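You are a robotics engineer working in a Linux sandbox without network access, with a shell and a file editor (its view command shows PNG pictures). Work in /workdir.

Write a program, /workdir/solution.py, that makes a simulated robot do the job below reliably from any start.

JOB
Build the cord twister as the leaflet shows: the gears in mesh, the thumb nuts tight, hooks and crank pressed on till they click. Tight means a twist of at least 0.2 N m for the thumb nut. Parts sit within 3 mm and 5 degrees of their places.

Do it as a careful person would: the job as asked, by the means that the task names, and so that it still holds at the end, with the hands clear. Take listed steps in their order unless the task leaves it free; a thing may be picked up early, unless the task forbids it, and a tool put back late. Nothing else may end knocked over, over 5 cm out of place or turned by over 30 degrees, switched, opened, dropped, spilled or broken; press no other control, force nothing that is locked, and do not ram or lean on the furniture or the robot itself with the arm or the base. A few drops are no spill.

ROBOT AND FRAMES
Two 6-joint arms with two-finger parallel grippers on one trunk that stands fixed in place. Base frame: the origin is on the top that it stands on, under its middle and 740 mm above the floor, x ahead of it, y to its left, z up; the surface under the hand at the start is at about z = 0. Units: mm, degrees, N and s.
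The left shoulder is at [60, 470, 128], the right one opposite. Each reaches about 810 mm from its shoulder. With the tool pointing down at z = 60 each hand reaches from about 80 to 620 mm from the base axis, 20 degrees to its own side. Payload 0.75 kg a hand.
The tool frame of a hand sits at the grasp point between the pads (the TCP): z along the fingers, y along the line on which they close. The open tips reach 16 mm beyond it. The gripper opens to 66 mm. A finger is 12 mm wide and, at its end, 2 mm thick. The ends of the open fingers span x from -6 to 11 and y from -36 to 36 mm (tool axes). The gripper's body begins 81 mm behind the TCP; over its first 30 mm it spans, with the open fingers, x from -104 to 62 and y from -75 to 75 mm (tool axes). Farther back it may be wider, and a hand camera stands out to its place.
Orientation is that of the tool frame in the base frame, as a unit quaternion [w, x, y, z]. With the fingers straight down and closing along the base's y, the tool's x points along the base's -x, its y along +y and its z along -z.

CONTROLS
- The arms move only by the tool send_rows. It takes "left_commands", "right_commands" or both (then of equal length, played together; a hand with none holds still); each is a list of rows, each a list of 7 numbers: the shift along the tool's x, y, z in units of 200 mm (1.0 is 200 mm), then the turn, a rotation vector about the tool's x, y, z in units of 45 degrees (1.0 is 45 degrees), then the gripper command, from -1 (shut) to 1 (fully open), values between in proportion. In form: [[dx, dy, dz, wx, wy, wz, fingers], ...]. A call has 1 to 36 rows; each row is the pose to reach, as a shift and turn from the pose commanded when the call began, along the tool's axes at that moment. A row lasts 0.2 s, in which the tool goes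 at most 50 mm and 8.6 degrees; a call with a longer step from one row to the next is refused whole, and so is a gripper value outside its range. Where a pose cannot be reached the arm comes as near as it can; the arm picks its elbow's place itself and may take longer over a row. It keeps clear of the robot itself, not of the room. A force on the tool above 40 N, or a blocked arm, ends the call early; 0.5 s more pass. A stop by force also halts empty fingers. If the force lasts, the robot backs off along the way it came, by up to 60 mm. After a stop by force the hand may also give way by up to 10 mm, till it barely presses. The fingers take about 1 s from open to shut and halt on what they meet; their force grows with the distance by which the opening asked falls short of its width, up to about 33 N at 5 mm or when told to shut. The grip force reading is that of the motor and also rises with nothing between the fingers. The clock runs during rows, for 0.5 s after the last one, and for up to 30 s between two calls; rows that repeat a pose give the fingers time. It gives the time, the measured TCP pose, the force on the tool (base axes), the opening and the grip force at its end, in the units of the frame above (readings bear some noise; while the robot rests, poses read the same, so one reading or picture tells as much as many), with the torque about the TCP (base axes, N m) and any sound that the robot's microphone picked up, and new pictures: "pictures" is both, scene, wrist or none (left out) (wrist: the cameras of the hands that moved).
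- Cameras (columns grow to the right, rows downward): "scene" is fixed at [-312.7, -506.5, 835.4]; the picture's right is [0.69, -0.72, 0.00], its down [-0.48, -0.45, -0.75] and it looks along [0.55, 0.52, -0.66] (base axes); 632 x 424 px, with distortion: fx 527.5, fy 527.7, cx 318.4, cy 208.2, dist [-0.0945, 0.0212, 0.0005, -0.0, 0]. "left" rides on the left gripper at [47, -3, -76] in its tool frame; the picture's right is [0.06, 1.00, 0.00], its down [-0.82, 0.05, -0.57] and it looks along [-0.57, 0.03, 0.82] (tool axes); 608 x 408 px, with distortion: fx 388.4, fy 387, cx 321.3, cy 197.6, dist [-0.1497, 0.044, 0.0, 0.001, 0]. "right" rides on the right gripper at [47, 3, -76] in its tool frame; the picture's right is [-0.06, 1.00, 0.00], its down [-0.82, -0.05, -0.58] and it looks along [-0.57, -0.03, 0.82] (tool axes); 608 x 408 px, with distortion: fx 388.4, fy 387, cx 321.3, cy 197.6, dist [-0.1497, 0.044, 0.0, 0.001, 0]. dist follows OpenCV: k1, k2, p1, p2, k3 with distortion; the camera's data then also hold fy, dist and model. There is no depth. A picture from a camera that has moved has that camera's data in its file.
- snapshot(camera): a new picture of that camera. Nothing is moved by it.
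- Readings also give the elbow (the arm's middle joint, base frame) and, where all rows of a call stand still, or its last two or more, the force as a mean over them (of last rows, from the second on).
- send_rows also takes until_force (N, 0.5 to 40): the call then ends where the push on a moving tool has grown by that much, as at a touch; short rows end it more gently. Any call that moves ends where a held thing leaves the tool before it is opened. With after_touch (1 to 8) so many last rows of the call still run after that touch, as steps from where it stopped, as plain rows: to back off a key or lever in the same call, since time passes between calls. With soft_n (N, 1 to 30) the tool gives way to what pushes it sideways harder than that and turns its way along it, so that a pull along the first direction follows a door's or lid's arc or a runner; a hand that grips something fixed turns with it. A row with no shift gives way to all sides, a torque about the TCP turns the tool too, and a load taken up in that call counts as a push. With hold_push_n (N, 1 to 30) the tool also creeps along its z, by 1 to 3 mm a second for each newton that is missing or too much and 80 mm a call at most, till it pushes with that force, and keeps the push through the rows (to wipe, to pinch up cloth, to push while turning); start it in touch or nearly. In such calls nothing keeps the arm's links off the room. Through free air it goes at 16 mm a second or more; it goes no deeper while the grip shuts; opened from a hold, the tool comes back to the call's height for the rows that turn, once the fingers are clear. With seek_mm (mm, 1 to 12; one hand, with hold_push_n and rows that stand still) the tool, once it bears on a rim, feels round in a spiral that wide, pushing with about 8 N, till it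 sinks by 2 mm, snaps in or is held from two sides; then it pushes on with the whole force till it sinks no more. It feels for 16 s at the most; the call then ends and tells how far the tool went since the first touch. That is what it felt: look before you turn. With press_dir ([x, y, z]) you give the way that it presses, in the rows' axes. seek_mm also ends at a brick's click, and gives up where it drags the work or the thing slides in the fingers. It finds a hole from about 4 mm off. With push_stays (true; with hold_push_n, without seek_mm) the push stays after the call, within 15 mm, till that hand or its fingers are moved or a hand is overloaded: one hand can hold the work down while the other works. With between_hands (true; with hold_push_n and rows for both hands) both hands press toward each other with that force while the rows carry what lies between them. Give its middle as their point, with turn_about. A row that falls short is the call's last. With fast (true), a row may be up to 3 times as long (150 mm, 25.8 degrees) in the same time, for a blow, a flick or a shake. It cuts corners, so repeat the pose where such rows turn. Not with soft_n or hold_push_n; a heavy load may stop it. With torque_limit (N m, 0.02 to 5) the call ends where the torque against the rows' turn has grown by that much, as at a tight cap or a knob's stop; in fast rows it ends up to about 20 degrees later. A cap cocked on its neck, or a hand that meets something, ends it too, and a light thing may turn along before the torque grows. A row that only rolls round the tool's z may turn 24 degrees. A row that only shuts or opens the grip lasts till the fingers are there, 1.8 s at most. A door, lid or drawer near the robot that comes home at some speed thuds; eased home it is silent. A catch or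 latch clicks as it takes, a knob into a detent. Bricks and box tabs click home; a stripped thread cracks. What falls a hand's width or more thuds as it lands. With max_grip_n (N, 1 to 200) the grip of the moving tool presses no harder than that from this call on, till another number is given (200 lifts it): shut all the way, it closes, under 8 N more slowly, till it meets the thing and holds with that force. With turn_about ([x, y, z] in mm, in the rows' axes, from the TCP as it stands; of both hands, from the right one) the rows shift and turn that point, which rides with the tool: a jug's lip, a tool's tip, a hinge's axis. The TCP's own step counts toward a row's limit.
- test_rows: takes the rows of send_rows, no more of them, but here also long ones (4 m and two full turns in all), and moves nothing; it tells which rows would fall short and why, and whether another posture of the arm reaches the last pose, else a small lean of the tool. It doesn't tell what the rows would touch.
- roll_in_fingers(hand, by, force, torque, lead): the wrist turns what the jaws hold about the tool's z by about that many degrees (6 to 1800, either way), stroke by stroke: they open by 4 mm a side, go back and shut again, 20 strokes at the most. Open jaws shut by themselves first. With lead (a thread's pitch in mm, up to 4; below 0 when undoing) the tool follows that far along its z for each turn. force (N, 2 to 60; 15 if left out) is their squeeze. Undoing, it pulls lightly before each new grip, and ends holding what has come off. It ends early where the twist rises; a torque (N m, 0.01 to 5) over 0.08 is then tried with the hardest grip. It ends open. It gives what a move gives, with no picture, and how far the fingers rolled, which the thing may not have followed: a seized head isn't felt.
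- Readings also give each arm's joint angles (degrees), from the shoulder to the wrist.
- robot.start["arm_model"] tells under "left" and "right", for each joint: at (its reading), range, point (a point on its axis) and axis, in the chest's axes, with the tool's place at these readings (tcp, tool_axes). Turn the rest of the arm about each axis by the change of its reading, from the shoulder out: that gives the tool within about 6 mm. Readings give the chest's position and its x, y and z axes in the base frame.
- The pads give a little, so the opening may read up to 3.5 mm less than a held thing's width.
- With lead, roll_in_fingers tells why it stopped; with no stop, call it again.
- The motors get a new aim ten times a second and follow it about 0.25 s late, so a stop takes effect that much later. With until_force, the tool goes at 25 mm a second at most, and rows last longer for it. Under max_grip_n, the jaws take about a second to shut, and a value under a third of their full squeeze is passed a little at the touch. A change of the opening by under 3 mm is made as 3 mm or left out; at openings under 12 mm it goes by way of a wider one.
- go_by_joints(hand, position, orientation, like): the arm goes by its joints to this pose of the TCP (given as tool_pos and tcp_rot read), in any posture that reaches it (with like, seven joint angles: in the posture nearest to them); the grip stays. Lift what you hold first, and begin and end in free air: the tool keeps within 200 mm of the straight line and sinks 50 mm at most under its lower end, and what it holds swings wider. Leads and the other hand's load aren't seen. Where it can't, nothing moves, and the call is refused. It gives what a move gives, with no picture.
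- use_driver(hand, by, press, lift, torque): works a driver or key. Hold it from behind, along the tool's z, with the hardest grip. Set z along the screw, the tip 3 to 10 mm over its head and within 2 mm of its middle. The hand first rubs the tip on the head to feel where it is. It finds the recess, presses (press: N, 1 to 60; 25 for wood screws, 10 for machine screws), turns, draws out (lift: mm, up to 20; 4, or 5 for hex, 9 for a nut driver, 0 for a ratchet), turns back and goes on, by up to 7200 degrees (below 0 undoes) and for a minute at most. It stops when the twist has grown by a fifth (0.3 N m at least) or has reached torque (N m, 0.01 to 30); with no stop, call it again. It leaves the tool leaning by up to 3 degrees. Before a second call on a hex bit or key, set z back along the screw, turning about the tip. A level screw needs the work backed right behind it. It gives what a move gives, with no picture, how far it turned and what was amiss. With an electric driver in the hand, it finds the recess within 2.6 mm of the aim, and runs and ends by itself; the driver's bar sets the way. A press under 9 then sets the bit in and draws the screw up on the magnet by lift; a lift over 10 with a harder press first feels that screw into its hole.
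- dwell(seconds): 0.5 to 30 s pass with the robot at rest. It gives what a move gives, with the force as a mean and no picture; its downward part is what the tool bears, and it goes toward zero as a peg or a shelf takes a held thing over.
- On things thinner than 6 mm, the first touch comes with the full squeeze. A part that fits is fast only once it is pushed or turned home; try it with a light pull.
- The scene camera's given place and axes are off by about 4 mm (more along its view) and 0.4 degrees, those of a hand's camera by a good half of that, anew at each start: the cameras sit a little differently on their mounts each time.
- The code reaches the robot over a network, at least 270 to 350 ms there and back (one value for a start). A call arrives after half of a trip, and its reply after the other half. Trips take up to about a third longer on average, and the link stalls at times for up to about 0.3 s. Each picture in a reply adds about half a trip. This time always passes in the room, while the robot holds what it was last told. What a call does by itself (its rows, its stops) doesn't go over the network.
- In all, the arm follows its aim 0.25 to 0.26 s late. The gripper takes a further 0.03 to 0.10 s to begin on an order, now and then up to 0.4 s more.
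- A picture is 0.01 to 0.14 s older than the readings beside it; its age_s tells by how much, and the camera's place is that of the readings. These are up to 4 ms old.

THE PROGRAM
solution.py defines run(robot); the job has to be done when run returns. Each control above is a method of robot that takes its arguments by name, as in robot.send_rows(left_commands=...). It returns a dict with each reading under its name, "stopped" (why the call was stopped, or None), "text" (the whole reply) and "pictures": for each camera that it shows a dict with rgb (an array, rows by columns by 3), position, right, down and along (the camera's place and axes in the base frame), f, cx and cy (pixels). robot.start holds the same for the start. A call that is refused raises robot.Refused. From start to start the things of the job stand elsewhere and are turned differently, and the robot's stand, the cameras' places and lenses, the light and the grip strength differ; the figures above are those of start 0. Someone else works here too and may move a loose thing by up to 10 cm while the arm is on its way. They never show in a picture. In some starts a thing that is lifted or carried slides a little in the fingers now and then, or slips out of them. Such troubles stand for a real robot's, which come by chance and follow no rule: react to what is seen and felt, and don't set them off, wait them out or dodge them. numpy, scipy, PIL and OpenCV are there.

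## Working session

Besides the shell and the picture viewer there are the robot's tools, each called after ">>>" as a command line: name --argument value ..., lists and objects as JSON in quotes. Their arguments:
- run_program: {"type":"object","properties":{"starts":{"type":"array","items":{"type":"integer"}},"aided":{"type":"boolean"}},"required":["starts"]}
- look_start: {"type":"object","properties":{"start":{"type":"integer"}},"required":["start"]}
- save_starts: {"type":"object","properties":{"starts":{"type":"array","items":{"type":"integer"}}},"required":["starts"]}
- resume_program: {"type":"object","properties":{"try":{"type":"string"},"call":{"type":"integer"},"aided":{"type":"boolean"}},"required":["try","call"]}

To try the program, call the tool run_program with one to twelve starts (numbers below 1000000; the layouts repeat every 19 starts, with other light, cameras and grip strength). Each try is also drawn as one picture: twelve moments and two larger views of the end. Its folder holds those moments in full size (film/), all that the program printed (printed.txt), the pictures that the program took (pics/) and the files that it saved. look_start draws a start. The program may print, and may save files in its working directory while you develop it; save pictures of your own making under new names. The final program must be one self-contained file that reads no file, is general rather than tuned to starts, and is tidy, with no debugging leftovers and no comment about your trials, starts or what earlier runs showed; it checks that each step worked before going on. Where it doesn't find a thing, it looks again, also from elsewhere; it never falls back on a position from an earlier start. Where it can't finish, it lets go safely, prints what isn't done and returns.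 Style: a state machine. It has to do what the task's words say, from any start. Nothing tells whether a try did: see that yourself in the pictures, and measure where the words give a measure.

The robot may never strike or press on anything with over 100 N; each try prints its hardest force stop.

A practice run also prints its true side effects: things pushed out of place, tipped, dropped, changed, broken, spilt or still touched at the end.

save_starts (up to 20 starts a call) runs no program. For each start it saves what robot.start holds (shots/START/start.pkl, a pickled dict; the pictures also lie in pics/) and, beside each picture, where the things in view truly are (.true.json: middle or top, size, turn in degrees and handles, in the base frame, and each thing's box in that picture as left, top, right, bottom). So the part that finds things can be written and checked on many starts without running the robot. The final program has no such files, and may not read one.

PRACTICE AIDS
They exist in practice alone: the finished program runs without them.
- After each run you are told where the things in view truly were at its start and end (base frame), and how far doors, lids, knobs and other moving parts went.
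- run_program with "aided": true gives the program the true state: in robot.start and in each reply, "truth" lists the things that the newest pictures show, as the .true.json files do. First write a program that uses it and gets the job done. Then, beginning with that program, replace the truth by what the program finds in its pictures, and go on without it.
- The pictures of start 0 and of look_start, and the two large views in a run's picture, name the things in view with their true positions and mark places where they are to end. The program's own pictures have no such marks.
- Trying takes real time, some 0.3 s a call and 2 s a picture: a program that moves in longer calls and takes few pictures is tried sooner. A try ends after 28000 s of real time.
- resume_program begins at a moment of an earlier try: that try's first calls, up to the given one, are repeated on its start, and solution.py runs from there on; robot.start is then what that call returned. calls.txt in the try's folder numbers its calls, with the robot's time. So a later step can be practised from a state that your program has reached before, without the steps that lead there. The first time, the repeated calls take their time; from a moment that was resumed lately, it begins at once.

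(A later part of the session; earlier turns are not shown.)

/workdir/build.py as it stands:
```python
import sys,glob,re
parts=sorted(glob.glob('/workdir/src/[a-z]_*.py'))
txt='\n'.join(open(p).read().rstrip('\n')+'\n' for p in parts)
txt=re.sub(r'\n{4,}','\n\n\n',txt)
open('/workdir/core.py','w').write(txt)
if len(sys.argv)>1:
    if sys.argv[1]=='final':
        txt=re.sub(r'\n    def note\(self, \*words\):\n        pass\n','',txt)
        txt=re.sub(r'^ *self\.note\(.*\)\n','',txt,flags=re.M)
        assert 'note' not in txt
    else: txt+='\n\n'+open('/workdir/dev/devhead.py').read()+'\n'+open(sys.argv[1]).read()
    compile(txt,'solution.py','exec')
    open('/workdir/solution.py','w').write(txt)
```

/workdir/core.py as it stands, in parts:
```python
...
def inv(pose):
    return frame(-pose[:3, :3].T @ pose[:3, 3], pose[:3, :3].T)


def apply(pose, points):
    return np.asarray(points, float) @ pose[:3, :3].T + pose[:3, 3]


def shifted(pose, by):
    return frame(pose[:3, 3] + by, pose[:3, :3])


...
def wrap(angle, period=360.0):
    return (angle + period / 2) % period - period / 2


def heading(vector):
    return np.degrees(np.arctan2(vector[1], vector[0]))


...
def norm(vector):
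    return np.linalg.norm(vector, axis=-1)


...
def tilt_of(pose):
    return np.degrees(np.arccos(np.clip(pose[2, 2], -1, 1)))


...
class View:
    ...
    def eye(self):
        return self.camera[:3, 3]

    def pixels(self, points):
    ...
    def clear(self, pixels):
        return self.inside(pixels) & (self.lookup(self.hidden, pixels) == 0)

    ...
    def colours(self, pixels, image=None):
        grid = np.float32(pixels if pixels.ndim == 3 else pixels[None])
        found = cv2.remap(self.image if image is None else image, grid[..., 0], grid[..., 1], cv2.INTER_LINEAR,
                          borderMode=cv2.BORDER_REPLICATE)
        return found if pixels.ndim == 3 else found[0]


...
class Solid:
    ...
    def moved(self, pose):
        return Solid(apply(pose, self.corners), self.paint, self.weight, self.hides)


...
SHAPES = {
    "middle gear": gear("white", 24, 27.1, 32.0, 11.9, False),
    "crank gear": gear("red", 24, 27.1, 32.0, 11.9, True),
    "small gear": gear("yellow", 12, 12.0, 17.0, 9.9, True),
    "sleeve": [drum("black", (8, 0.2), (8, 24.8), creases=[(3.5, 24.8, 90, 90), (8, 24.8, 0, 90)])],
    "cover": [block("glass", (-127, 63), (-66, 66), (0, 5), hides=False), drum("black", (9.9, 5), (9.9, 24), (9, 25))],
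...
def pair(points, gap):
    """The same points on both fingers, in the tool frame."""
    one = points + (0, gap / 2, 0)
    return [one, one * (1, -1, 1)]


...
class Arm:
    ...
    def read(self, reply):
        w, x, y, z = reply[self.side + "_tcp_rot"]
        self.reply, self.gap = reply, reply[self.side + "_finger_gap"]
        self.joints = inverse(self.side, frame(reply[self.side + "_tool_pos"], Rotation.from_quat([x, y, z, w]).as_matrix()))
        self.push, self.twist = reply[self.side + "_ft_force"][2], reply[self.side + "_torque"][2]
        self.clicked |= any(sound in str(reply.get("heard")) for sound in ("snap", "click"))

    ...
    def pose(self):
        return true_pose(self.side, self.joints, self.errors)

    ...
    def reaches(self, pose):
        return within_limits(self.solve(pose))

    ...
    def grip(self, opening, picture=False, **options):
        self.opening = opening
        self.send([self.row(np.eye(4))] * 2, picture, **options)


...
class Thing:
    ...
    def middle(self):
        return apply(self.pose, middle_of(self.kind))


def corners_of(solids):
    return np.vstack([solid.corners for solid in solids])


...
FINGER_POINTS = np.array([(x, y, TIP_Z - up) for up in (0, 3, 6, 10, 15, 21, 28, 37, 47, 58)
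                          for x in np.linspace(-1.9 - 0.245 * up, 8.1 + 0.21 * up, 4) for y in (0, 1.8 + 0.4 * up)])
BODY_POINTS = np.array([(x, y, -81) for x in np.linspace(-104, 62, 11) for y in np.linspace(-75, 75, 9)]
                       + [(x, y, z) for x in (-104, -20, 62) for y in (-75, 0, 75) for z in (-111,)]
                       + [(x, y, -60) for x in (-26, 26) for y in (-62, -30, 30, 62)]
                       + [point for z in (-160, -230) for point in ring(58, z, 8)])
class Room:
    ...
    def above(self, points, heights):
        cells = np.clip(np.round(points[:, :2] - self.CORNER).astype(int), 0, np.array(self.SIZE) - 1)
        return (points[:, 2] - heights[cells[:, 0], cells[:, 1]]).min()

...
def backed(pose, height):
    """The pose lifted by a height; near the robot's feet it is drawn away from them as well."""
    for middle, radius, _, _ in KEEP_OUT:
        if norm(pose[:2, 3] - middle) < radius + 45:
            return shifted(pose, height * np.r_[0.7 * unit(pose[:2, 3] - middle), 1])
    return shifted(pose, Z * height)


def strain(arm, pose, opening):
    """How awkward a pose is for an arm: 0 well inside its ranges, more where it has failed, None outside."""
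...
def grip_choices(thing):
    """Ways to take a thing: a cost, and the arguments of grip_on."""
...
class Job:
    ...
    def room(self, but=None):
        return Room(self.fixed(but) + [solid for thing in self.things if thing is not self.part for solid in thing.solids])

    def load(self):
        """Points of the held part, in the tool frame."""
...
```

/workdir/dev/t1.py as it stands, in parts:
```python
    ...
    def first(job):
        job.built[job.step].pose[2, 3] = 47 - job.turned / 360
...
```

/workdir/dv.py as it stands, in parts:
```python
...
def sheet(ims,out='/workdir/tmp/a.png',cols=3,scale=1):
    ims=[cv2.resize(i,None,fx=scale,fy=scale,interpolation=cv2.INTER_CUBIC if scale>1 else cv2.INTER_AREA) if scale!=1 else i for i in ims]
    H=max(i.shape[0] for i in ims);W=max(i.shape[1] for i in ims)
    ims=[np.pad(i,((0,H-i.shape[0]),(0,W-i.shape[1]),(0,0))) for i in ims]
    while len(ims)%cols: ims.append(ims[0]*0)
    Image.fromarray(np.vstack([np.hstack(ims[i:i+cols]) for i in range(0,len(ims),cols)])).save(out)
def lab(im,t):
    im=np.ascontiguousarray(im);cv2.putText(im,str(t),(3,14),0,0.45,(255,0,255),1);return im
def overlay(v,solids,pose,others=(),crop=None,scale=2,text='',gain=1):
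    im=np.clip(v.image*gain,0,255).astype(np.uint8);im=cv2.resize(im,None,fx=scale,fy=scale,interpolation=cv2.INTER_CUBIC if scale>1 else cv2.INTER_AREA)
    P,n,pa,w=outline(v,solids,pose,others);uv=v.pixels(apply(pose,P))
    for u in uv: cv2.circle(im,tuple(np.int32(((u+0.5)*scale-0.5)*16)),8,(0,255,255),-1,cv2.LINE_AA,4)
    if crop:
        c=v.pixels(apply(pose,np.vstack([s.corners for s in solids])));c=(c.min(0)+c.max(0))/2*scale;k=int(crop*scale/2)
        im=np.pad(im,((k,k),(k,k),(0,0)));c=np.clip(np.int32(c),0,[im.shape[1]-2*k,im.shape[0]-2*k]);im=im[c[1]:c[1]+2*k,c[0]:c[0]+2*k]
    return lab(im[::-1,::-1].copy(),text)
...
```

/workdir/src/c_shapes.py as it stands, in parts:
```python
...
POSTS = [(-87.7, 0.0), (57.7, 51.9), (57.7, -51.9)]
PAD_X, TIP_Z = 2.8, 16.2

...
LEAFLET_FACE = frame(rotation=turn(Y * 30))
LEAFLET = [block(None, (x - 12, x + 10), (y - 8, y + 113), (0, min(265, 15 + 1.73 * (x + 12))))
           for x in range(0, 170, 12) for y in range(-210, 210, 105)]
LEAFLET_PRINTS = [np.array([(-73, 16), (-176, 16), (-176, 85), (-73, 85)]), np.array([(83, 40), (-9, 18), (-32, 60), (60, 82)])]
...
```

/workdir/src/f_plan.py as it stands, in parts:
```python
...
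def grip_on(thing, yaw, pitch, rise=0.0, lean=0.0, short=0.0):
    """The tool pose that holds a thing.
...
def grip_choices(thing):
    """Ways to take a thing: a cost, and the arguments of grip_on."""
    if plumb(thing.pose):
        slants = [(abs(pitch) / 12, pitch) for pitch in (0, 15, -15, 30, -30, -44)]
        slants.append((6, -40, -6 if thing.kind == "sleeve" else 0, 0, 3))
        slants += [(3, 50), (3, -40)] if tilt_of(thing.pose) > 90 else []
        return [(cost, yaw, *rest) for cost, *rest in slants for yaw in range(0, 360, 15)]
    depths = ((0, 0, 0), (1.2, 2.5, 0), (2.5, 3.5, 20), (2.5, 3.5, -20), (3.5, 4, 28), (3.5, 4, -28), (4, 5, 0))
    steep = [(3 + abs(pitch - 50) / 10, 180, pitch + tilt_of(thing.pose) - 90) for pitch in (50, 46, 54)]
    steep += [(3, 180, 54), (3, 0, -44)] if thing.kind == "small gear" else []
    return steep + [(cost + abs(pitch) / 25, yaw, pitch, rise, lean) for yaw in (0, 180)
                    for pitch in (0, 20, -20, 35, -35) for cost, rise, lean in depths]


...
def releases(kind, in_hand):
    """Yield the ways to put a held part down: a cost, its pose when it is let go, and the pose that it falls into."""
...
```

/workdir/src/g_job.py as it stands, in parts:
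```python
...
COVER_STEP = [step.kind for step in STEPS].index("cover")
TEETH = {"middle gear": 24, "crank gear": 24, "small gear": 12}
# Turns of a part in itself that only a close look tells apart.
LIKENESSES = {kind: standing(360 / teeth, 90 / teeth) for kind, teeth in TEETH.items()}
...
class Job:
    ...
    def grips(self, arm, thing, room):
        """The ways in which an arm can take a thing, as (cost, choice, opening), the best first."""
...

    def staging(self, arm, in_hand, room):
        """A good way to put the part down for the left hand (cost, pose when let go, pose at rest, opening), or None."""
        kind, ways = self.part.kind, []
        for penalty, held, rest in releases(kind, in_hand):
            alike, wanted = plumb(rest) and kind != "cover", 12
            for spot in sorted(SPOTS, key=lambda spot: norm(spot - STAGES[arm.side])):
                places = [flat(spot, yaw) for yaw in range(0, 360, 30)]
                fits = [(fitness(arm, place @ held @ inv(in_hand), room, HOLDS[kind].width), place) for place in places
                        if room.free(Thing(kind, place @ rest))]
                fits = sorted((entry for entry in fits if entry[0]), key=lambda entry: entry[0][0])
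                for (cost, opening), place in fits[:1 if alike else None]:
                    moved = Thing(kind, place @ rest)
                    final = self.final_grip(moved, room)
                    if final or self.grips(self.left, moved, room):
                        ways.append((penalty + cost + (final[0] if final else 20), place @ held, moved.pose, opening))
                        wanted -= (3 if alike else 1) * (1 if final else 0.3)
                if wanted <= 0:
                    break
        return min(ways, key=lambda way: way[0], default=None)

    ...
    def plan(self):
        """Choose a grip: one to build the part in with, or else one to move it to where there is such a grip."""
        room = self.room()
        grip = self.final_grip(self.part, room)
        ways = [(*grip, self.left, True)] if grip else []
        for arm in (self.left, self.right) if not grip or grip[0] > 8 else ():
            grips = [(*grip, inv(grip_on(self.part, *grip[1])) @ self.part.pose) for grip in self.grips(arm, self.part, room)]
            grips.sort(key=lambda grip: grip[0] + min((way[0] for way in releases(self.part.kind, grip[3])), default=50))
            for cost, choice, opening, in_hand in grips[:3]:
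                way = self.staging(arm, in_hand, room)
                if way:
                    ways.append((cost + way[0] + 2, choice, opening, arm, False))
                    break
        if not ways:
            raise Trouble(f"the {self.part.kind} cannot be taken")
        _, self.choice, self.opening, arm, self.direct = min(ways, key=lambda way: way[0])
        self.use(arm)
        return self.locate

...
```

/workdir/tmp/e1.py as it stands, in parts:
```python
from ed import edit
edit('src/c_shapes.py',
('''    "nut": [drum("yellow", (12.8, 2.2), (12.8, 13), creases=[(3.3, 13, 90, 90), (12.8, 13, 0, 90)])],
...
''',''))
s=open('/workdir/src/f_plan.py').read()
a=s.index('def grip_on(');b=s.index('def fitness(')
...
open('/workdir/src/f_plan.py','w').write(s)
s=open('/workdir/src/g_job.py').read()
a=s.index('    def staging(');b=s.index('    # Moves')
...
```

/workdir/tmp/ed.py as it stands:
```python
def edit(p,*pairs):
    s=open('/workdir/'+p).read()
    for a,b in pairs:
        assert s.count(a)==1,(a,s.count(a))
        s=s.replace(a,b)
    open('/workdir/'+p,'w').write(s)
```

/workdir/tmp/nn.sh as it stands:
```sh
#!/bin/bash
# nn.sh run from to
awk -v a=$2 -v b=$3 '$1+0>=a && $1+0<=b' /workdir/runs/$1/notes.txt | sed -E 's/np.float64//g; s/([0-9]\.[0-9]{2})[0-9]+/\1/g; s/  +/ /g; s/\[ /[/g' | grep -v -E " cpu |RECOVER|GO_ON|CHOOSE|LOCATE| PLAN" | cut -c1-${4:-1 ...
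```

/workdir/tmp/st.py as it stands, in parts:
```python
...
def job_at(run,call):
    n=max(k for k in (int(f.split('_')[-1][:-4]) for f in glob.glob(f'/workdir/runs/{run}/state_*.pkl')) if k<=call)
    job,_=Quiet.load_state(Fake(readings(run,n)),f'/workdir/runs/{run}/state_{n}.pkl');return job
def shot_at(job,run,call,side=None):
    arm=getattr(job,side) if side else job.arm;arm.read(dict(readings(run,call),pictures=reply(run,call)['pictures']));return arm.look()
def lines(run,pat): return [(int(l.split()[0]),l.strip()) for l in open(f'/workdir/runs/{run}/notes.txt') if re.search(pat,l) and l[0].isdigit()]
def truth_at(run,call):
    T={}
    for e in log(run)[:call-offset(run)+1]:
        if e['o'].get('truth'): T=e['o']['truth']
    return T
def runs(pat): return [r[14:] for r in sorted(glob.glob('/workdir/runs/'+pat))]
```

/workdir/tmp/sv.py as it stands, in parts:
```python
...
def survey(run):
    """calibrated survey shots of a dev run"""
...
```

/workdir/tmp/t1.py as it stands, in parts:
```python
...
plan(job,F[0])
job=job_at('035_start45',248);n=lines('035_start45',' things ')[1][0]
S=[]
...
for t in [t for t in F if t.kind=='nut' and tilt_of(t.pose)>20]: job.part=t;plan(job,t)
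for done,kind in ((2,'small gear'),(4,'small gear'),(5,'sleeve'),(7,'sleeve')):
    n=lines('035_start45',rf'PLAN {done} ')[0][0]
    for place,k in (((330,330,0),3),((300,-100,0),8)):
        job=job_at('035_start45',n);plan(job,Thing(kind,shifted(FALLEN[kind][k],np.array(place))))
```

```bash
cd /workdir; export PYTHONPATH=$PYTHONPATH:.:tmp; python3 - <<'E'
from ed import edit
edit('src/f_plan.py',('''    steep += [(3, 180, 54), (3, 0, -44)] if thing.kind == "small gear" else []
''',''),
('''    depths = ((0''','''    if thing.kind in TEETH:
        return [(2, 180, 54), (2, 0, -43), (3, 180, 46), (3, 0, -35), (4, 180, 35), (6, 180, 22), (6, 0, -22)]
    depths = ((0'''))
edit('src/g_job.py',
('''TEETH = {"middle gear": 24, "crank gear": 24, "small gear": 12}
''',''),
('''    def staging(''','''    def moving_grips(self, arm, thing, room):
        """The grips to move a thing with, as (cost, choice, opening, hold); those that can set it right come first."""
        ways = []
        for cost, choice, opening in self.grips(arm, thing, room):
            in_hand = inv(grip_on(thing, *choice)) @ thing.pose
            penalty = min((penalty for penalty, _, _ in releases(thing.kind, in_hand)), default=50)
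            ways.append((cost + penalty, choice, opening, in_hand))
        return sorted(ways, key=lambda way: way[0])

    def staging('''),
('''                    if final or self.grips(self.left, moved, room):
                        ways.append((penalty + cost + (final[0] if final else 20), place @ held, moved.pose, opening))
''','''                    onward = [final] if final else self.moving_grips(self.left, moved, room)
                    if onward:
                        detour = 0 if final else 16 if arm is self.left else 24
                        ways.append((penalty + cost + detour + onward[0][0], place @ held, moved.pose, opening))
'''),
('''            grips = [(*grip, inv(grip_on(self.part, *grip[1])) @ self.part.pose) for grip in self.grips(arm, self.part, room)]
            grips.sort(key=lambda grip: grip[0] + min((way[0] for way in releases(self.part.kind, grip[3])), default=50))
            for cost, choice, opening, in_hand in grips[:3]:
''','''            for cost, choice, opening, in_hand in self.moving_grips(arm, self.part, room)[:3]:
'''))
edit('src/c_shapes.py',('''PAD_X, TIP_Z''','''TEETH = {"middle gear": 24, "crank gear": 24, "small gear": 12}
PAD_X, TIP_Z'''))
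s=open('tmp/t1.py').read()
s=s[:s.index("job=job_at('035_start45',248)")]+s[s.index("for done,kind"):].replace("((2,'small gear'),(4,'small gear'),(5,'sleeve'),(7,'sleeve'))","((2,'small gear'),(5,'sleeve'),(9,'nut'))").replace("((300,-100,0),8))","((300,-100,0),8),((330,-250,0),-1))")
open('tmp/t1.py','w').write(s)
E
python3 build.py; python3 tmp/t1.py; bash tmp/nn.sh 035_start43 765 800 140 | head -30
```

```text
[(array([370.84, 282.35,   5.91]), np.float64(0.89), 180)] 0.5366294384002686
   nut tilt 180 [371. 282.   6.] left [75, -40] False 6.6s
      release tilt 90 cost 10.6
   nut tilt 90 [210. 320.  13.] left [180, np.float64(50.0)] True 0.1s
   small gear tilt 112 [337. 337.  10.] left [0, -43] False 0.9s
      release tilt 15 cost 4.2
   small gear tilt 0 [210. 320.  21.] left [315, 0] True 0.1s
   small gear tilt 112 [295. -91.  10.] right [180, 46] False 1.4s
      release tilt 23 cost 5.8
   small gear tilt 0 [260. -55.  21.] left [300, 0] True 0.1s
   small gear tilt 112 [ 340. -253.   10.] right [0, -35] False 0.9s
      release tilt 23 cost 5.8
   small gear tilt 0 [260. -55.  21.] left [300, 0] True 0.1s
   sleeve tilt 90 [330. 330.   8.] left [180, np.float64(50.0)] True 0.1s
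   sleeve tilt 90 [ 300. -100.    8.] right [0, 0, 0, 0] False 3.5s
      release tilt 90 cost 9.4
   sleeve tilt 90 [260. -55.   8.] left [180, np.float64(50.0)] True 0.1s
   sleeve tilt 90 [ 330. -250.    8.] right [0, -35, 0, 0] False 2.2s
      release tilt 0 cost 0.3
   sleeve tilt 0 [185. -30.  12.] left [285, 0] True 0.1s
   nut tilt 90 [329. 329.  12.] left [180, np.float64(50.0)] True 0.1s
   nut tilt 90 [ 301. -102.   12.] right [0, 0, 0, 0] False 4.0s
      release tilt 90 cost 10.0
   nut tilt 90 [210. -30.  13.] left [180, np.float64(46.0)] True 0.1s
   nut tilt 180 [ 330. -250.    6.] right [120, -40] False 5.3s
      release tilt 90 cost 10.3
   nut tilt 90 [260. -55.  13.] left [180, np.float64(50.0)] True 0.1s
765 over [-0.36 -1.35 -4.52 -0.68 0.81 -0.11]
766 down 48.0 48.97 [-0.9 -1.56] 1.9
767 down 44.5 47.33 [-0.05 -1.68] 5.1
768 push 7 [0.39 0.17 -0.84] 10.3 False
769 push 10 [0.6 0.74 -1.84] 15.3 True
772 CHECK 16 left hook t=1810
773 base 0.65 n360 [-0.23 -0. -0.37 0.03 0.17 0.04] n111
773 built hook 0.69 n91 [-0.64 -0.05 0.56 0.35 0.21 4.4 ] 
773 TROUBLE Trouble the hook cannot be taken 
773 choice left [180, (50.0)] 30 True
773 SEEK 17 left hook t=1815
776 found [(array([466.23, 177.43, 5.39]), (0.62))]
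776 TROUBLE Trouble the hook cannot be taken 
776 choice left [180, (50.0)] 30 True
776 SEEK 17 left hook t=1830
779 found [(array([479.07, 184.27, 9.69]), (0.40))]
779 TROUBLE Trouble the hook cannot be taken 
779 choice left [180, (50.0)] 30 True
779 SEEK 17 left hook t=1848
782 found [(array([466.5 , 177.54, 5.57]), (0.54))]
782 SURVEY 17 left hook t=1866
```

```bash
cd /workdir; export PYTHONPATH=$PYTHONPATH:.:tmp; bash tmp/nn.sh 035_start43 783 850 330 | head -14; cat > tmp/t2.py <<'E'
from st import *
run='035_start43'
for call in (773,776,782,lines(run,'CHOOSE 17')[-1][0]):
    job=job_at(run,call);room=job.room()
    part=job.part or [t for t in job.things if t.kind=='hook'][0];job.part=part;room=job.room()
    print(call,part.middle,'tilt',tilt_of(part.pose).round(),'bore',heading(part.pose[:,2]).round(),'leaflet',job.leaflet[:3,3],heading(job.leaflet[:,0]),[len(job.grips(a,part,room)) for a in (job.left,job.right)],[(t.kind,t.middle.round()) for t in job.things if norm(t.middle-part.middle)<150 and t is not part])
print([t for t in truth_at(run,776) if 'hook' in t['name'] or 'leaf' in t['name']])
job=job_at(run,773);part=job.part or [t for t in job.things if t.kind=='hook'][0]
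ims=[overlay(shot_at(job,run,c),SHAPES['hook'],part.pose,scale=1) for c in (774,775,776)];sheet(ims)
E
python3 tmp/t2.py
```

```text
819 things [('peg board', [397.0, -100.0, 12.0], 0.97), ('roll', [397.0, -306.0, 47.0], 0.67), ('crank', [241.0, -10.0, 8.0], 0.85), ('hook', [465.0, 181.0, 5.0], 0.51)] [-2.47 0.14 0.42 5.84 -1.14 1.72 0.03 -0.05 -0.08 0.21 0. 0.45 -0.2 -0.18 0.04 0.01 0. ] [-1.24 0.05 0.17 2.62 1.02 -0.37 -0.01 0.08 -0.15 0.12 -0. -0.3 0.02 -0
820 choice left [180, 0, 4, 28] 21 False
821 relook hook 0.66 [465.88 177.07 5.57] moved [1.22 -3.45 1.02] tilt 88.1 n112
821 GRASP 17 left hook t=2053
823 relook hook 0.72 [465.83 176.59 5.24] moved [-0.05 -0.48 -0.33] tilt 89.2 n113
830 gripped 14.8 [0.28 1.15 0.73 -1.02 0.43 0.14]
831 hold 0.80 n118 [-1.59 0.55 0.12 7.45 0.4 0.07] gap 14.8 n114
831 PUT_DOWN 17 left hook t=2070
833 hold 0.75 n105 [-0.2 0.02 0.4 1.05 -0.32 0.06] gap 14.8 n115
836 put [259.52 320.2 8.73] [-0.48 0.2 -1.41 -0.01 0.13 0.05]
838 choice left [180, (50.0)] 30 True
839 relook hook 0.72 [259.09 319.1 6.3 ] moved [-0.43 -1.09 -2.42] tilt 90.6 n116
839 GRASP 17 left hook t=2096
841 relook hook 0.74 [258.78 318.59 5.85] moved [-0.31 -0.52 -0.45] tilt 90.5 n117
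773 [466.02 176.72   6.35] tilt 86.0 bore -123.0 leaflet [504. 118.   0.] 3.0000000000000004 [0, 0] []
776 [466.23 177.43   5.39] tilt 93.0 bore -121.0 leaflet [504. 118.   0.] 3.0000000000000004 [0, 0] []
782 [479.07 184.27   9.69] tilt 74.0 bore -32.0 leaflet [504. 118.   0.] 3.0000000000000004 [0, 0] []
819 [464.66 180.52   4.55] tilt 99.0 bore -115.0 leaflet [504. 118.   0.] 3.0000000000000004 [1, 0] []
[{'name': 'cord hook', 'centre': [467.0, 177.0, 8.0], 'size': [19.0, 16.0, 42.0], 'yaw': -31.0, 'tilt': 90, 'foot_top_z': [-5.0, 20.0]}, {'name': 'cord hook', 'centre': [301.0, 83.0, 67.0], 'size': [19.0, 16.0, 42.0], 'yaw': 124.0, 'tilt': 0, 'foot_top_z': [46.0, 87.0]}, {'name': 'cord hook', 'centre': [336.0, 153.0, 67.0], 'size': [19.0, 16.0, 42.0], 'yaw': 92.0, 'tilt': 0, 'foot_top_z': [46.0, 87.0]}]
```

View /workdir/tmp/a.png

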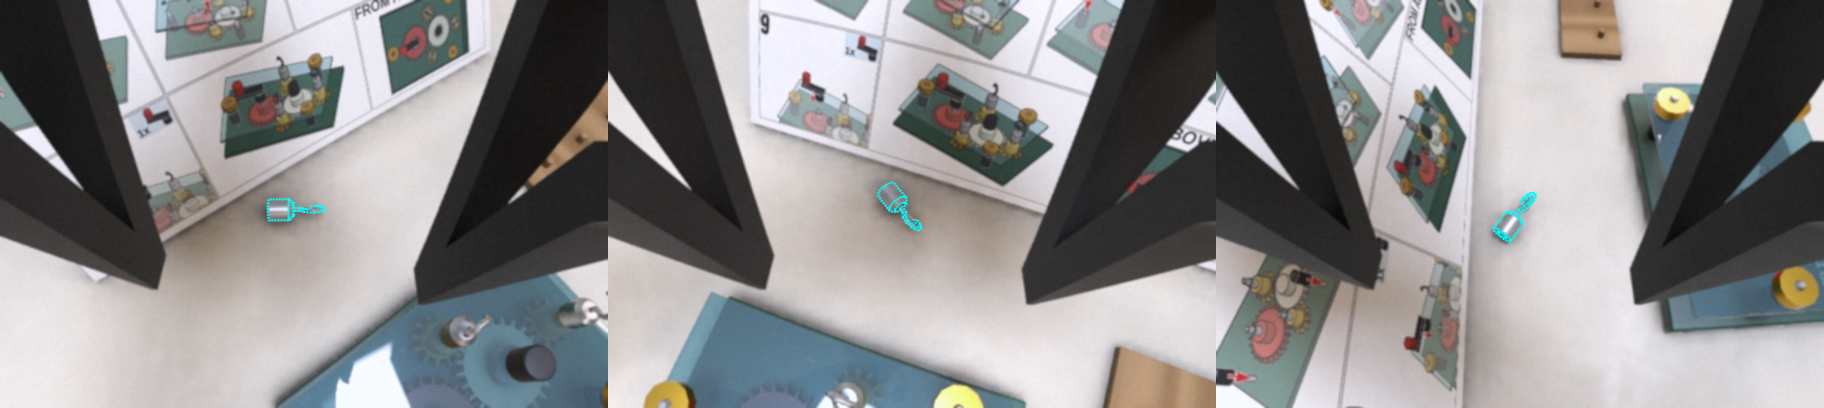

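```bash
cd /workdir; export PYTHONPATH=$PYTHONPATH:.:tmp; cat > tmp/t2.py <<'E'
from st import *
run='035_start43'
job=job_at(run,773);part=job.part or [t for t in job.things if t.kind=='hook'][0];job.part=part;room=job.room()
print(corners_of(part.solids)[:,2].min())
for dz in (0,2):
  R=[]
  for cost,*ch in grip_choices(part):
    tool=shifted(grip_on(part,*ch),Z*dz);st_=strain(job.left,tool,30)
    if st_ is None: continue
    f=apply(tool,np.vstack(pair(FINGER_POINTS,23)))
    R.append((round(min(room.above(f,room.tight),room.above(apply(tool,BODY_POINTS),room.loose)-4),1),ch,round(room.above(f,room.tight),1),job.left.reaches(backed(tool,45))))
  R.sort(key=lambda r:-r[0]);print(dz,len(R));[print('  ',r) for r in R[:7]]
E
python3 tmp/t2.py | sed 's/np.float64//g'
```

```text
-2.904304480964038
0 67
   ((-18.7), [180, 0, 4, 28], (-3.2), True)
   ((-22.3), [180, 20, 3.5, 20], (-1.3), True)
   ((-25.5), [180, 35, 5, 0], (-25.5), True)
   ((-27.7), [0, -20, 5, 0], (-27.7), True)
   ((-27.9), [0, 0, 3.5, 20], (-27.9), True)
   ((-28.0), [180, 35, 2.5, 0], (-28.0), True)
   ((-28.4), [0, 0, 4, 28], (-3.2), True)
2 67
   ((-16.7), [180, 0, 4, 28], (-1.2), True)
   ((-20.3), [180, 20, 3.5, 20], (0.7), True)
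   ((-23.5), [180, 35, 5, 0], (-23.5), True)
   ((-25.7), [0, -20, 5, 0], (-25.7), True)
   ((-25.9), [0, 0, 3.5, 20], (-25.9), True)
   ((-26.0), [180, 35, 2.5, 0], (-26.0), True)
   ((-26.4), [0, 0, 4, 28], (-1.2), True)
```

```bash
cd /workdir; export PYTHONPATH=$PYTHONPATH:.:tmp; cat > tmp/t3.py <<'E'
from st import *
for run in runs('03[45]_*'):
    n=lines(run,' things ')[0][0]
    L=load(run,n+1);T={}
    for e in L:
        for t in e['o'].get('truth') or []: T.setdefault(t['name'],[]).append(t)
    lf=[v[-1] for k,v in T.items() if 'leaf' in k or 'instr' in k]
    d=pickle.load(open(f'runs/{run}/state_{n}.pkl','rb'))[0]
    if not lf or d['leaflet'] is None: print(run,list(T)[:20] if not lf else 'none');continue
    t=lf[0];print(run,t['centre'],t['size'],t['yaw'],t['tilt'],'in est frame',apply(inv(d['leaflet']),t['centre']).round(),'dyaw',round(wrap(t['yaw']-heading(d['leaflet'][:,0]),90)),[x['centre'] for x in T['cord hook'][-3:]] if run=='035_start43' else '')
E
python3 tmp/t3.py | cut -c1-200
```

```text
034_start23 ['twister base', 'middle gear', 'crank gear', 'small gear', 'spacer sleeve', 'cover plate', 'thumb nut', 'cord hook']
034_start27 ['twister base', 'middle gear', 'crank gear', 'small gear', 'spacer sleeve', 'cover plate', 'thumb nut', 'cord hook', 'hand crank', 'white bracelet']
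034_start28 ['twister base', 'middle gear', 'crank gear', 'small gear', 'spacer sleeve', 'cover plate', 'thumb nut', 'cord hook']
034_start30 ['twister base', 'middle gear', 'crank gear', 'small gear', 'spacer sleeve', 'cover plate', 'thumb nut', 'cord hook']
034_start32 ['twister base', 'middle gear', 'crank gear', 'small gear', 'spacer sleeve', 'cover plate', 'thumb nut', 'cord hook']
034_start33 ['twister base', 'middle gear', 'crank gear', 'small gear', 'spacer sleeve', 'cover plate', 'thumb nut', 'cord hook']
034_start34 ['twister base', 'middle gear', 'crank gear', 'small gear', 'spacer sleeve', 'cover plate', 'thumb nut', 'cord hook', 'hand crank', 'white bracelet', 'display roll', 'peg board', 'brass kn
034_start35 ['twister base', 'middle gear', 'crank gear', 'small gear', 'spacer sleeve', 'cover plate', 'thumb nut', 'cord hook', 'yellow bracelet', 'white bracelet', 'teal bracelet', 'hand crank']
034_start37 ['twister base', 'middle gear', 'crank gear', 'small gear', 'spacer sleeve', 'cover plate', 'thumb nut', 'cord hook']
034_start38 ['twister base', 'middle gear', 'crank gear', 'small gear', 'spacer sleeve', 'cover plate', 'thumb nut', 'cord hook']
035_start34 ['twister base', 'middle gear', 'crank gear', 'small gear', 'spacer sleeve', 'cover plate', 'thumb nut', 'cord hook', 'hand crank', 'white bracelet', 'display roll', 'peg board', 'brass kn
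035_start39 ['twister base', 'middle gear', 'crank gear', 'small gear', 'spacer sleeve', 'cover plate', 'thumb nut', 'cord hook', 'hand crank']
035_start40 ['twister base', 'middle gear', 'crank gear', 'small gear', 'spacer sleeve', 'cover plate', 'thumb nut', 'cord hook', 'hand crank', 'peg board', 'white bracelet']
035_start41 ['twister base', 'middle gear', 'crank gear', 'small gear', 'spacer sleeve', 'cover plate', 'thumb nut', 'cord hook', 'hand crank']
035_start43 ['twister base', 'middle gear', 'crank gear', 'small gear', 'spacer sleeve', 'cover plate', 'thumb nut', 'cord hook']
035_start44 ['twister base', 'middle gear', 'crank gear', 'small gear', 'spacer sleeve', 'cover plate', 'thumb nut', 'cord hook']
035_start45 ['twister base', 'middle gear', 'crank gear', 'small gear', 'spacer sleeve', 'cover plate', 'thumb nut', 'cord hook', 'hand crank', 'white bracelet']
035_start48 ['twister base', 'middle gear', 'crank gear', 'small gear', 'spacer sleeve', 'cover plate', 'thumb nut', 'cord hook']
035_start50 ['twister base', 'middle gear', 'crank gear', 'small gear', 'spacer sleeve', 'cover plate', 'thumb nut', 'cord hook']
035_start55 ['twister base', 'middle gear', 'crank gear', 'small gear', 'spacer sleeve', 'cover plate', 'thumb nut', 'cord hook']
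```

```bash
cd /workdir; export PYTHONPATH=$PYTHONPATH:.:tmp; cat > tmp/t3.py <<'E'
from st import *
from sv import survey
ims=[]
for run in runs('035_*')+runs('034_*')[:6]:
    arms,S,B,T,L=survey(run);n=lines(run,' things ')[0][0]
    lf=pickle.load(open(f'runs/{run}/state_{n}.pkl','rb'))[0]['leaflet']
    if lf is None: print(run,'none');continue
    g=np.stack(np.meshgrid(np.arange(25,-30,-1.0),np.arange(240,-240,-1.0),[0],indexing='ij'),-1)[:,:,0];P=apply(lf,g)
    acc=np.zeros(P.shape,np.float32);best=np.full(P.shape[:2],1e9)
    for v in S:
        if v.eye[0]>lf[0,3]: continue
        p=v.pixels(P);d=np.where(v.clear(p),norm(P-v.eye),1e9);m=d<best;acc[m]=v.colours(p)[m];best=np.minimum(best,d)
    im=np.uint8(np.clip(acc,0,255));im=cv2.resize(im,None,fx=1.6,fy=1.6);im[40,::4]=(255,0,255);im[56,::8]=(0,0,255);im[-1]=0
    ims.append(lab(im,run[4:]))
sheet(ims,cols=2)
E
python3 tmp/t3.py
```

```text
(no output)
```

View /workdir/tmp/a.png

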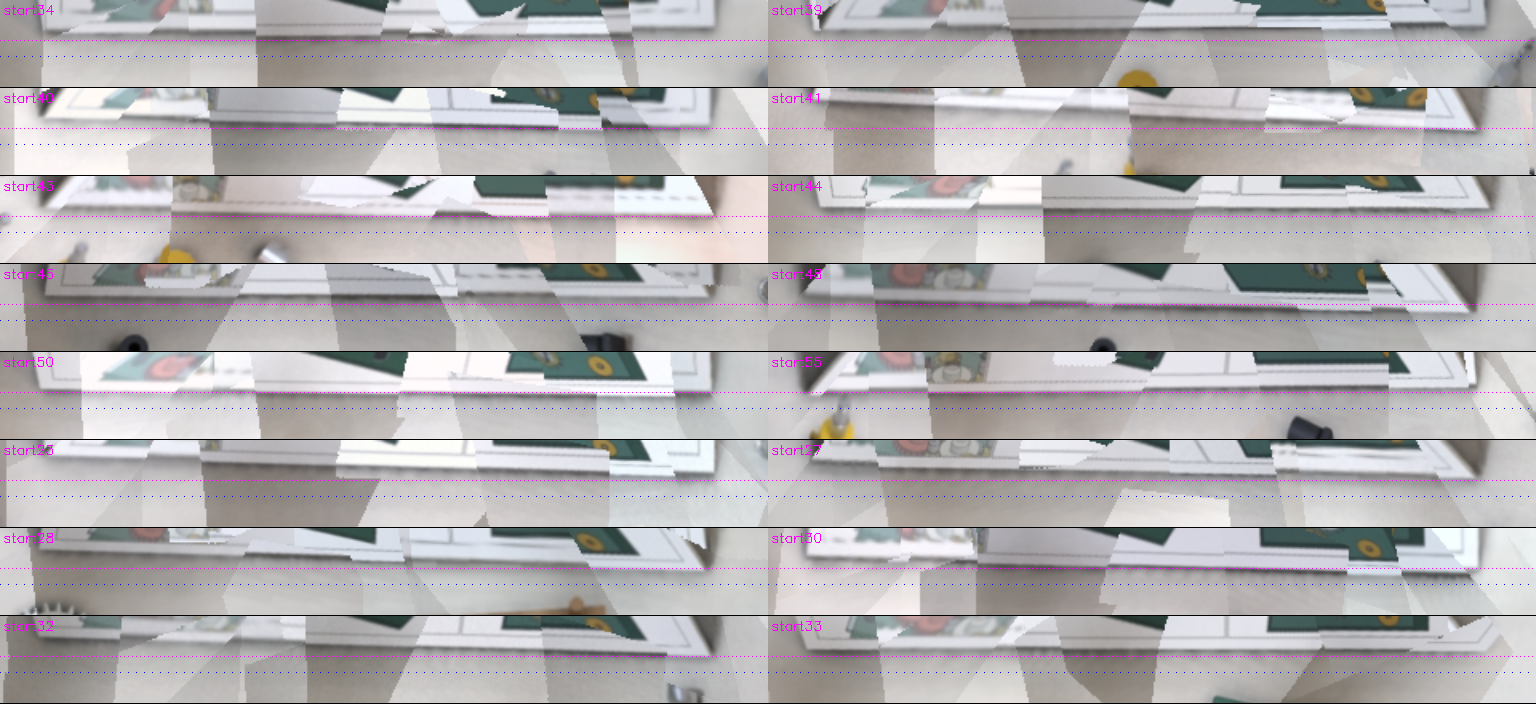

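```bash
cd /workdir; export PYTHONPATH=$PYTHONPATH:.:tmp; python3 - <<'E'
from ed import edit
edit('src/c_shapes.py',('''(x - 12, x + 10), (y - 8, y + 113), (0, min(265, 15 + 1.73 * (x + 12))))
           for x in range(0, 170, 12)''','''(x - 5, x + 5), (y - 8, y + 113), (0, min(265, 8 + 1.73 * (x + 6))))
           for x in range(0, 176, 6)'''))
edit('src/g_job.py',('''        ways = []
        for cost, *choice in grip_choices(thing):
            tool = grip_on(thing, *choice)
''','''        ways, sunk = [], np.clip(-corners_of(thing.solids)[:, 2].min(), 0, 3)
        for cost, *choice in grip_choices(thing):
            tool = shifted(grip_on(thing, *choice), Z * sunk)
'''))
E
python3 build.py; python3 tmp/t2.py | sed 's/np.float64//g' | tail -8; for r in 035_start39 035_start40 035_start50 035_start55; do echo == $r; grep -E "TROUBLE" runs/$r/notes.txt | grep -v "not tight" | cut -c1-70; done
```

```text
2 67
   ((6.5), [180, 35, 5, 0], (6.5), True)
   ((4.0), [180, 35, 2.5, 0], (4.0), True)
   ((1.9), [0, -20, 5, 0], (6.6), True)
   ((1.5), [180, 35, 0, 0], (1.5), True)
   ((-0.4), [180, 0, 4, 28], (-0.4), True)
   ((-0.6), [0, -20, 2.5, 0], (4.1), True)
   ((-3.1), [0, -20, 0, 0], (1.6), True)
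== 035_start39
472  TROUBLE Trouble the nut is not where it was 
762  TROUBLE Trouble the crank is not where it was 
808  TROUBLE Trouble the crank has not clicked 
== 035_start40
252  TROUBLE Trouble the nut does not go on 
673  TROUBLE Trouble the hook has moved 
680  TROUBLE Trouble the hook is not where it was 
687  TROUBLE Trouble the hook has moved 
732  TROUBLE Trouble the hook has moved 
816  TROUBLE Trouble the crank is not where it was 
== 035_start50
41  TROUBLE Trouble no middle gear is to be seen 
722  TROUBLE Trouble the base is not where it was 
760  TROUBLE Trouble the hook is not where it was 
813  TROUBLE Trouble the crank is not where it was 
== 035_start55
750  TROUBLE Trouble the hook does not go on 
```

```bash
cd /workdir; export PYTHONPATH=$PYTHONPATH:.:tmp; bash tmp/nn.sh 035_start40 666 698 110; bash tmp/nn.sh 035_start40 727 742 110; echo; bash tmp/nn.sh 035_start40 812 824 110; echo; bash tmp/nn.sh 035_start39 758 770 110;  bash tmp/nn.sh 035_start39 782 822 110
```

```text
667 put [259.6 320.45 7.96] [-0.4 0.45 -0.69 0.24 0.17 0.19]
669 choice left [180, (50.0)] 30 True
671 relook hook 0.74 [259.48 317.22 5.94] moved [-0.12 -3.23 -2.02] tilt 89.9 n109
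671 GRASP 17 left hook t=1626
673 relook hook 0.50 [260.93 321.28 3.9 ] moved [1.45 4.06 -2.03] tilt 105.0 n110
673 TROUBLE Trouble the hook has moved 
674 SEEK 17 left hook t=1634
677 found [(array([259.78, 319.79, 6.65]), (0.49))]
677 choice left [180, (51.65)] 30 True
678 relook hook 0.72 [260.1 316.46 4.96] moved [0.32 -3.32 -1.69] tilt 89.5 n111
678 GRASP 17 left hook t=1659
680 relook hook 0.39 [260.69 318.67 6.01] moved [0.6 2.21 1.05] tilt 95.1 n112
680 TROUBLE Trouble the hook is not where it was 
681 SEEK 17 left hook t=1667
684 found [(array([260.16, 319.68, 6.53]), (0.63))]
684 choice left [180, (52.22)] 30 True
685 relook hook 0.76 [259.91 316.62 5.68] moved [-0.24 -3.06 -0.85] tilt 90.1 n113
685 GRASP 17 left hook t=1693
687 relook hook 0.45 [260.52 318.63 3.46] moved [0.61 2.01 -2.22] tilt 104.0 n114
687 TROUBLE Trouble the hook has moved 
688 SEEK 17 left hook t=1702
691 found [(array([260.55, 319.79, 7.35]), (0.55))]
691 SURVEY 17 left hook t=1718
728 things [('peg board', [396.0, -99.0, 12.0], 0.97), ('roll', [396.0, -305.0, 47.0], 0.67), ('crank', [527.0
729 choice left [180, (51.53)] 30 True
730 relook hook 0.70 [259.63 316.72 5.95] moved [-0.28 -3.02 -0.76] tilt 89.2 n115
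730 GRASP 17 left hook t=1906
732 relook hook 0.47 [260.5 318.12 3.17] moved [0.88 1.4 -2.78] tilt 104.1 n116
732 TROUBLE Trouble the hook has moved 
733 SEEK 17 left hook t=1914
736 found [(array([260.06, 320.09, 7.58]), (0.59))]
736 SURVEY 17 left hook t=1931

813 choice left [180, (46.0)] 30 True
814 relook crank 0.86 [211.57 -30.53 6.43] moved [1.58 -0.47 -2.57] tilt 91.6 n129
814 GRASP 18 left crank t=2215
816 relook crank 0.40 [212.1 -30.97 5.58] moved [0.53 -0.44 -0.85] tilt 92.0 n130
816 TROUBLE Trouble the crank is not where it was 
817 SEEK 18 left crank t=2222
820 found [(array([210.53, -30.07, 8.41]), (0.84))]
820 choice left [180, 0, 0, 0] 30 False
821 relook crank 0.83 [211.41 -30.69 6.18] moved [0.88 -0.62 -2.23] tilt 91.7 n131
821 GRASP 18 left crank t=2247
823 relook crank 0.70 [211.54 -30.66 5.47] moved [0.13 0.03 -0.72] tilt 94.4 n132

760 CHECK 17 left hook t=1845
761 base 0.75 n456 [0.19 -0.08 -0.36 0.05 0. -0.08] n111
761 built hook 0.67 n95 [-0.61 -0.78 2.41 0.06 0.15 -5.11] 
761 choice left [180, (50.12)] 30 True
762 relook crank 0.49 [140.18 -213.81 7.3 ] moved [4.61 3.79 -1.08] tilt 87.6 n112
762 TROUBLE Trouble the crank is not where it was 
763 SEEK 18 left crank t=1858
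767 found [(array([135.59, -217.82, 8.08]), (0.87))]
768 choice left [180, (47.60)] 30 True
769 relook crank 0.71 [137.93 -218.82 4.8 ] moved [2.34 -1. -3.28] tilt 89.6 n113
769 GRASP 18 left crank t=1893
782 over [-0.13 0.74 -0.15 0.11 0.2 0.16]
783 down 48.0 53.82 [0.34 0.06] 8.7
784 wiggle 53.49 4.5
785 wiggle 53.32 1.7
786 wiggle 49.74 -0.3
787 again 48.0 47.68 1.5
788 down 44.5 46.07 [0.27 -1.07] 4.5
791 CHECK 18 left crank t=1943
792 base 0.72 n516 [-0.29 0.03 -0.47 0.12 -0.08 0.16] n118
792 built crank 0.74 n95 [-0.79 0.05 -0.68 -0.5 -0.52 0.72] 
792 PRESS 18 left crank t=1948
793 base 0.71 n379 [0.55 -0.55 -0.67 0.17 -0.08 0.19] n119
801 push 7 [1.15 -1.75 -0.66] 13.2 False
802 push 10 [1.43 -3.37 -0.97] 15.0 False
803 push 13 [1.45 -3.44 -1.19] 18.2 False
804 push 16 [1.89 -3.31 -1.29] 23.7 False
805 push 19 [1.86 -3.48 -1.29] 28.8 False
806 push 22 [1.86 -3.67 -1.29] 34.6 False
808 TROUBLE Trouble the crank has not clicked 
809 CHECK 18 left crank t=1974
810 base 0.73 n525 [0.18 0.05 -0.44 0.08 -0.03 0.06] n120
810 built crank 0.65 n79 [-0.58 0.93 -0.88 -0.49 0.22 -6.85] 
810 PRESS 18 left crank t=1977
811 base 0.77 n413 [-0.14 -0.16 -0.67 0.16 -0.12 0. ] n121
816 push 7 [-0.88 -2.33 -1.36] 13.3 False
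817 push 10 [-0.86 -2.25 -1.53] 14.1 False
818 push 13 [0.07 -1.95 -2.33] 18.4 True
820 CHECK 18 left crank t=1994
821 base 0.70 n499 [-0.33 -0. -0.39 0.08 -0.08 0. ] n122
821 built crank 0.87 n104 [0.97 0.92 -2.31 -0.07 0.59 -1.72] 
821 FINISH 19 left crank t=1997
```

```bash
cd /workdir; export PYTHONPATH=$PYTHONPATH:.:tmp; python3 - <<'E'
from dv import *
L=[('035_start40',109),('035_start40',110),('035_start40',112),('035_start40',129),('035_start40',130),('035_start39',112)]
sheet([np.array(Image.open(f'runs/{r}/n{n:03d}.jpg')) for r,n in L],cols=3)
E
bash tmp/nn.sh 035_start40 770 785 110
```

```text
773 things [('peg board', [396.0, -100.0, 12.0], 0.98), ('roll', [396.0, -305.0, 46.0], 0.81), ('crank', [527.
774 choice left [180, (52.43)] 30 True
775 relook hook 0.74 [260.06 318.14 6.72] moved [-0.42 -1.62 -0.06] tilt 89.3 n117
775 GRASP 17 left hook t=2117
777 relook hook 0.61 [260.48 320.81 8.82] moved [0.42 2.66 2.09] tilt 88.3 n118
780 gripped 14.8 [-0.14 -0.02 0.48 0.02 -0.23 0.33]
781 hold 0.71 n103 [-0.94 0.02 1.24 -1.17 -1.48 1.4 ] gap 14.8 n119
781 CARRY 17 left hook t=2129
783 hold 0.62 n92 [-0.07 0.08 0.27 -1.47 -0.25 1.9 ] gap 14.8 n120
783 base 0.85 n199 [0.23 -0.01 -0.05 -0.18 0.06 0.34] n121
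784 hold 0.74 n109 [-0.14 0. 0.24 2.29 -0.11 -2.05] gap 14.8 n122
784 base 0.82 n186 [0.07 -0.08 -0.04 -0.21 0.08 0.25] n123
784 INSERT 17 left hook t=2142
```

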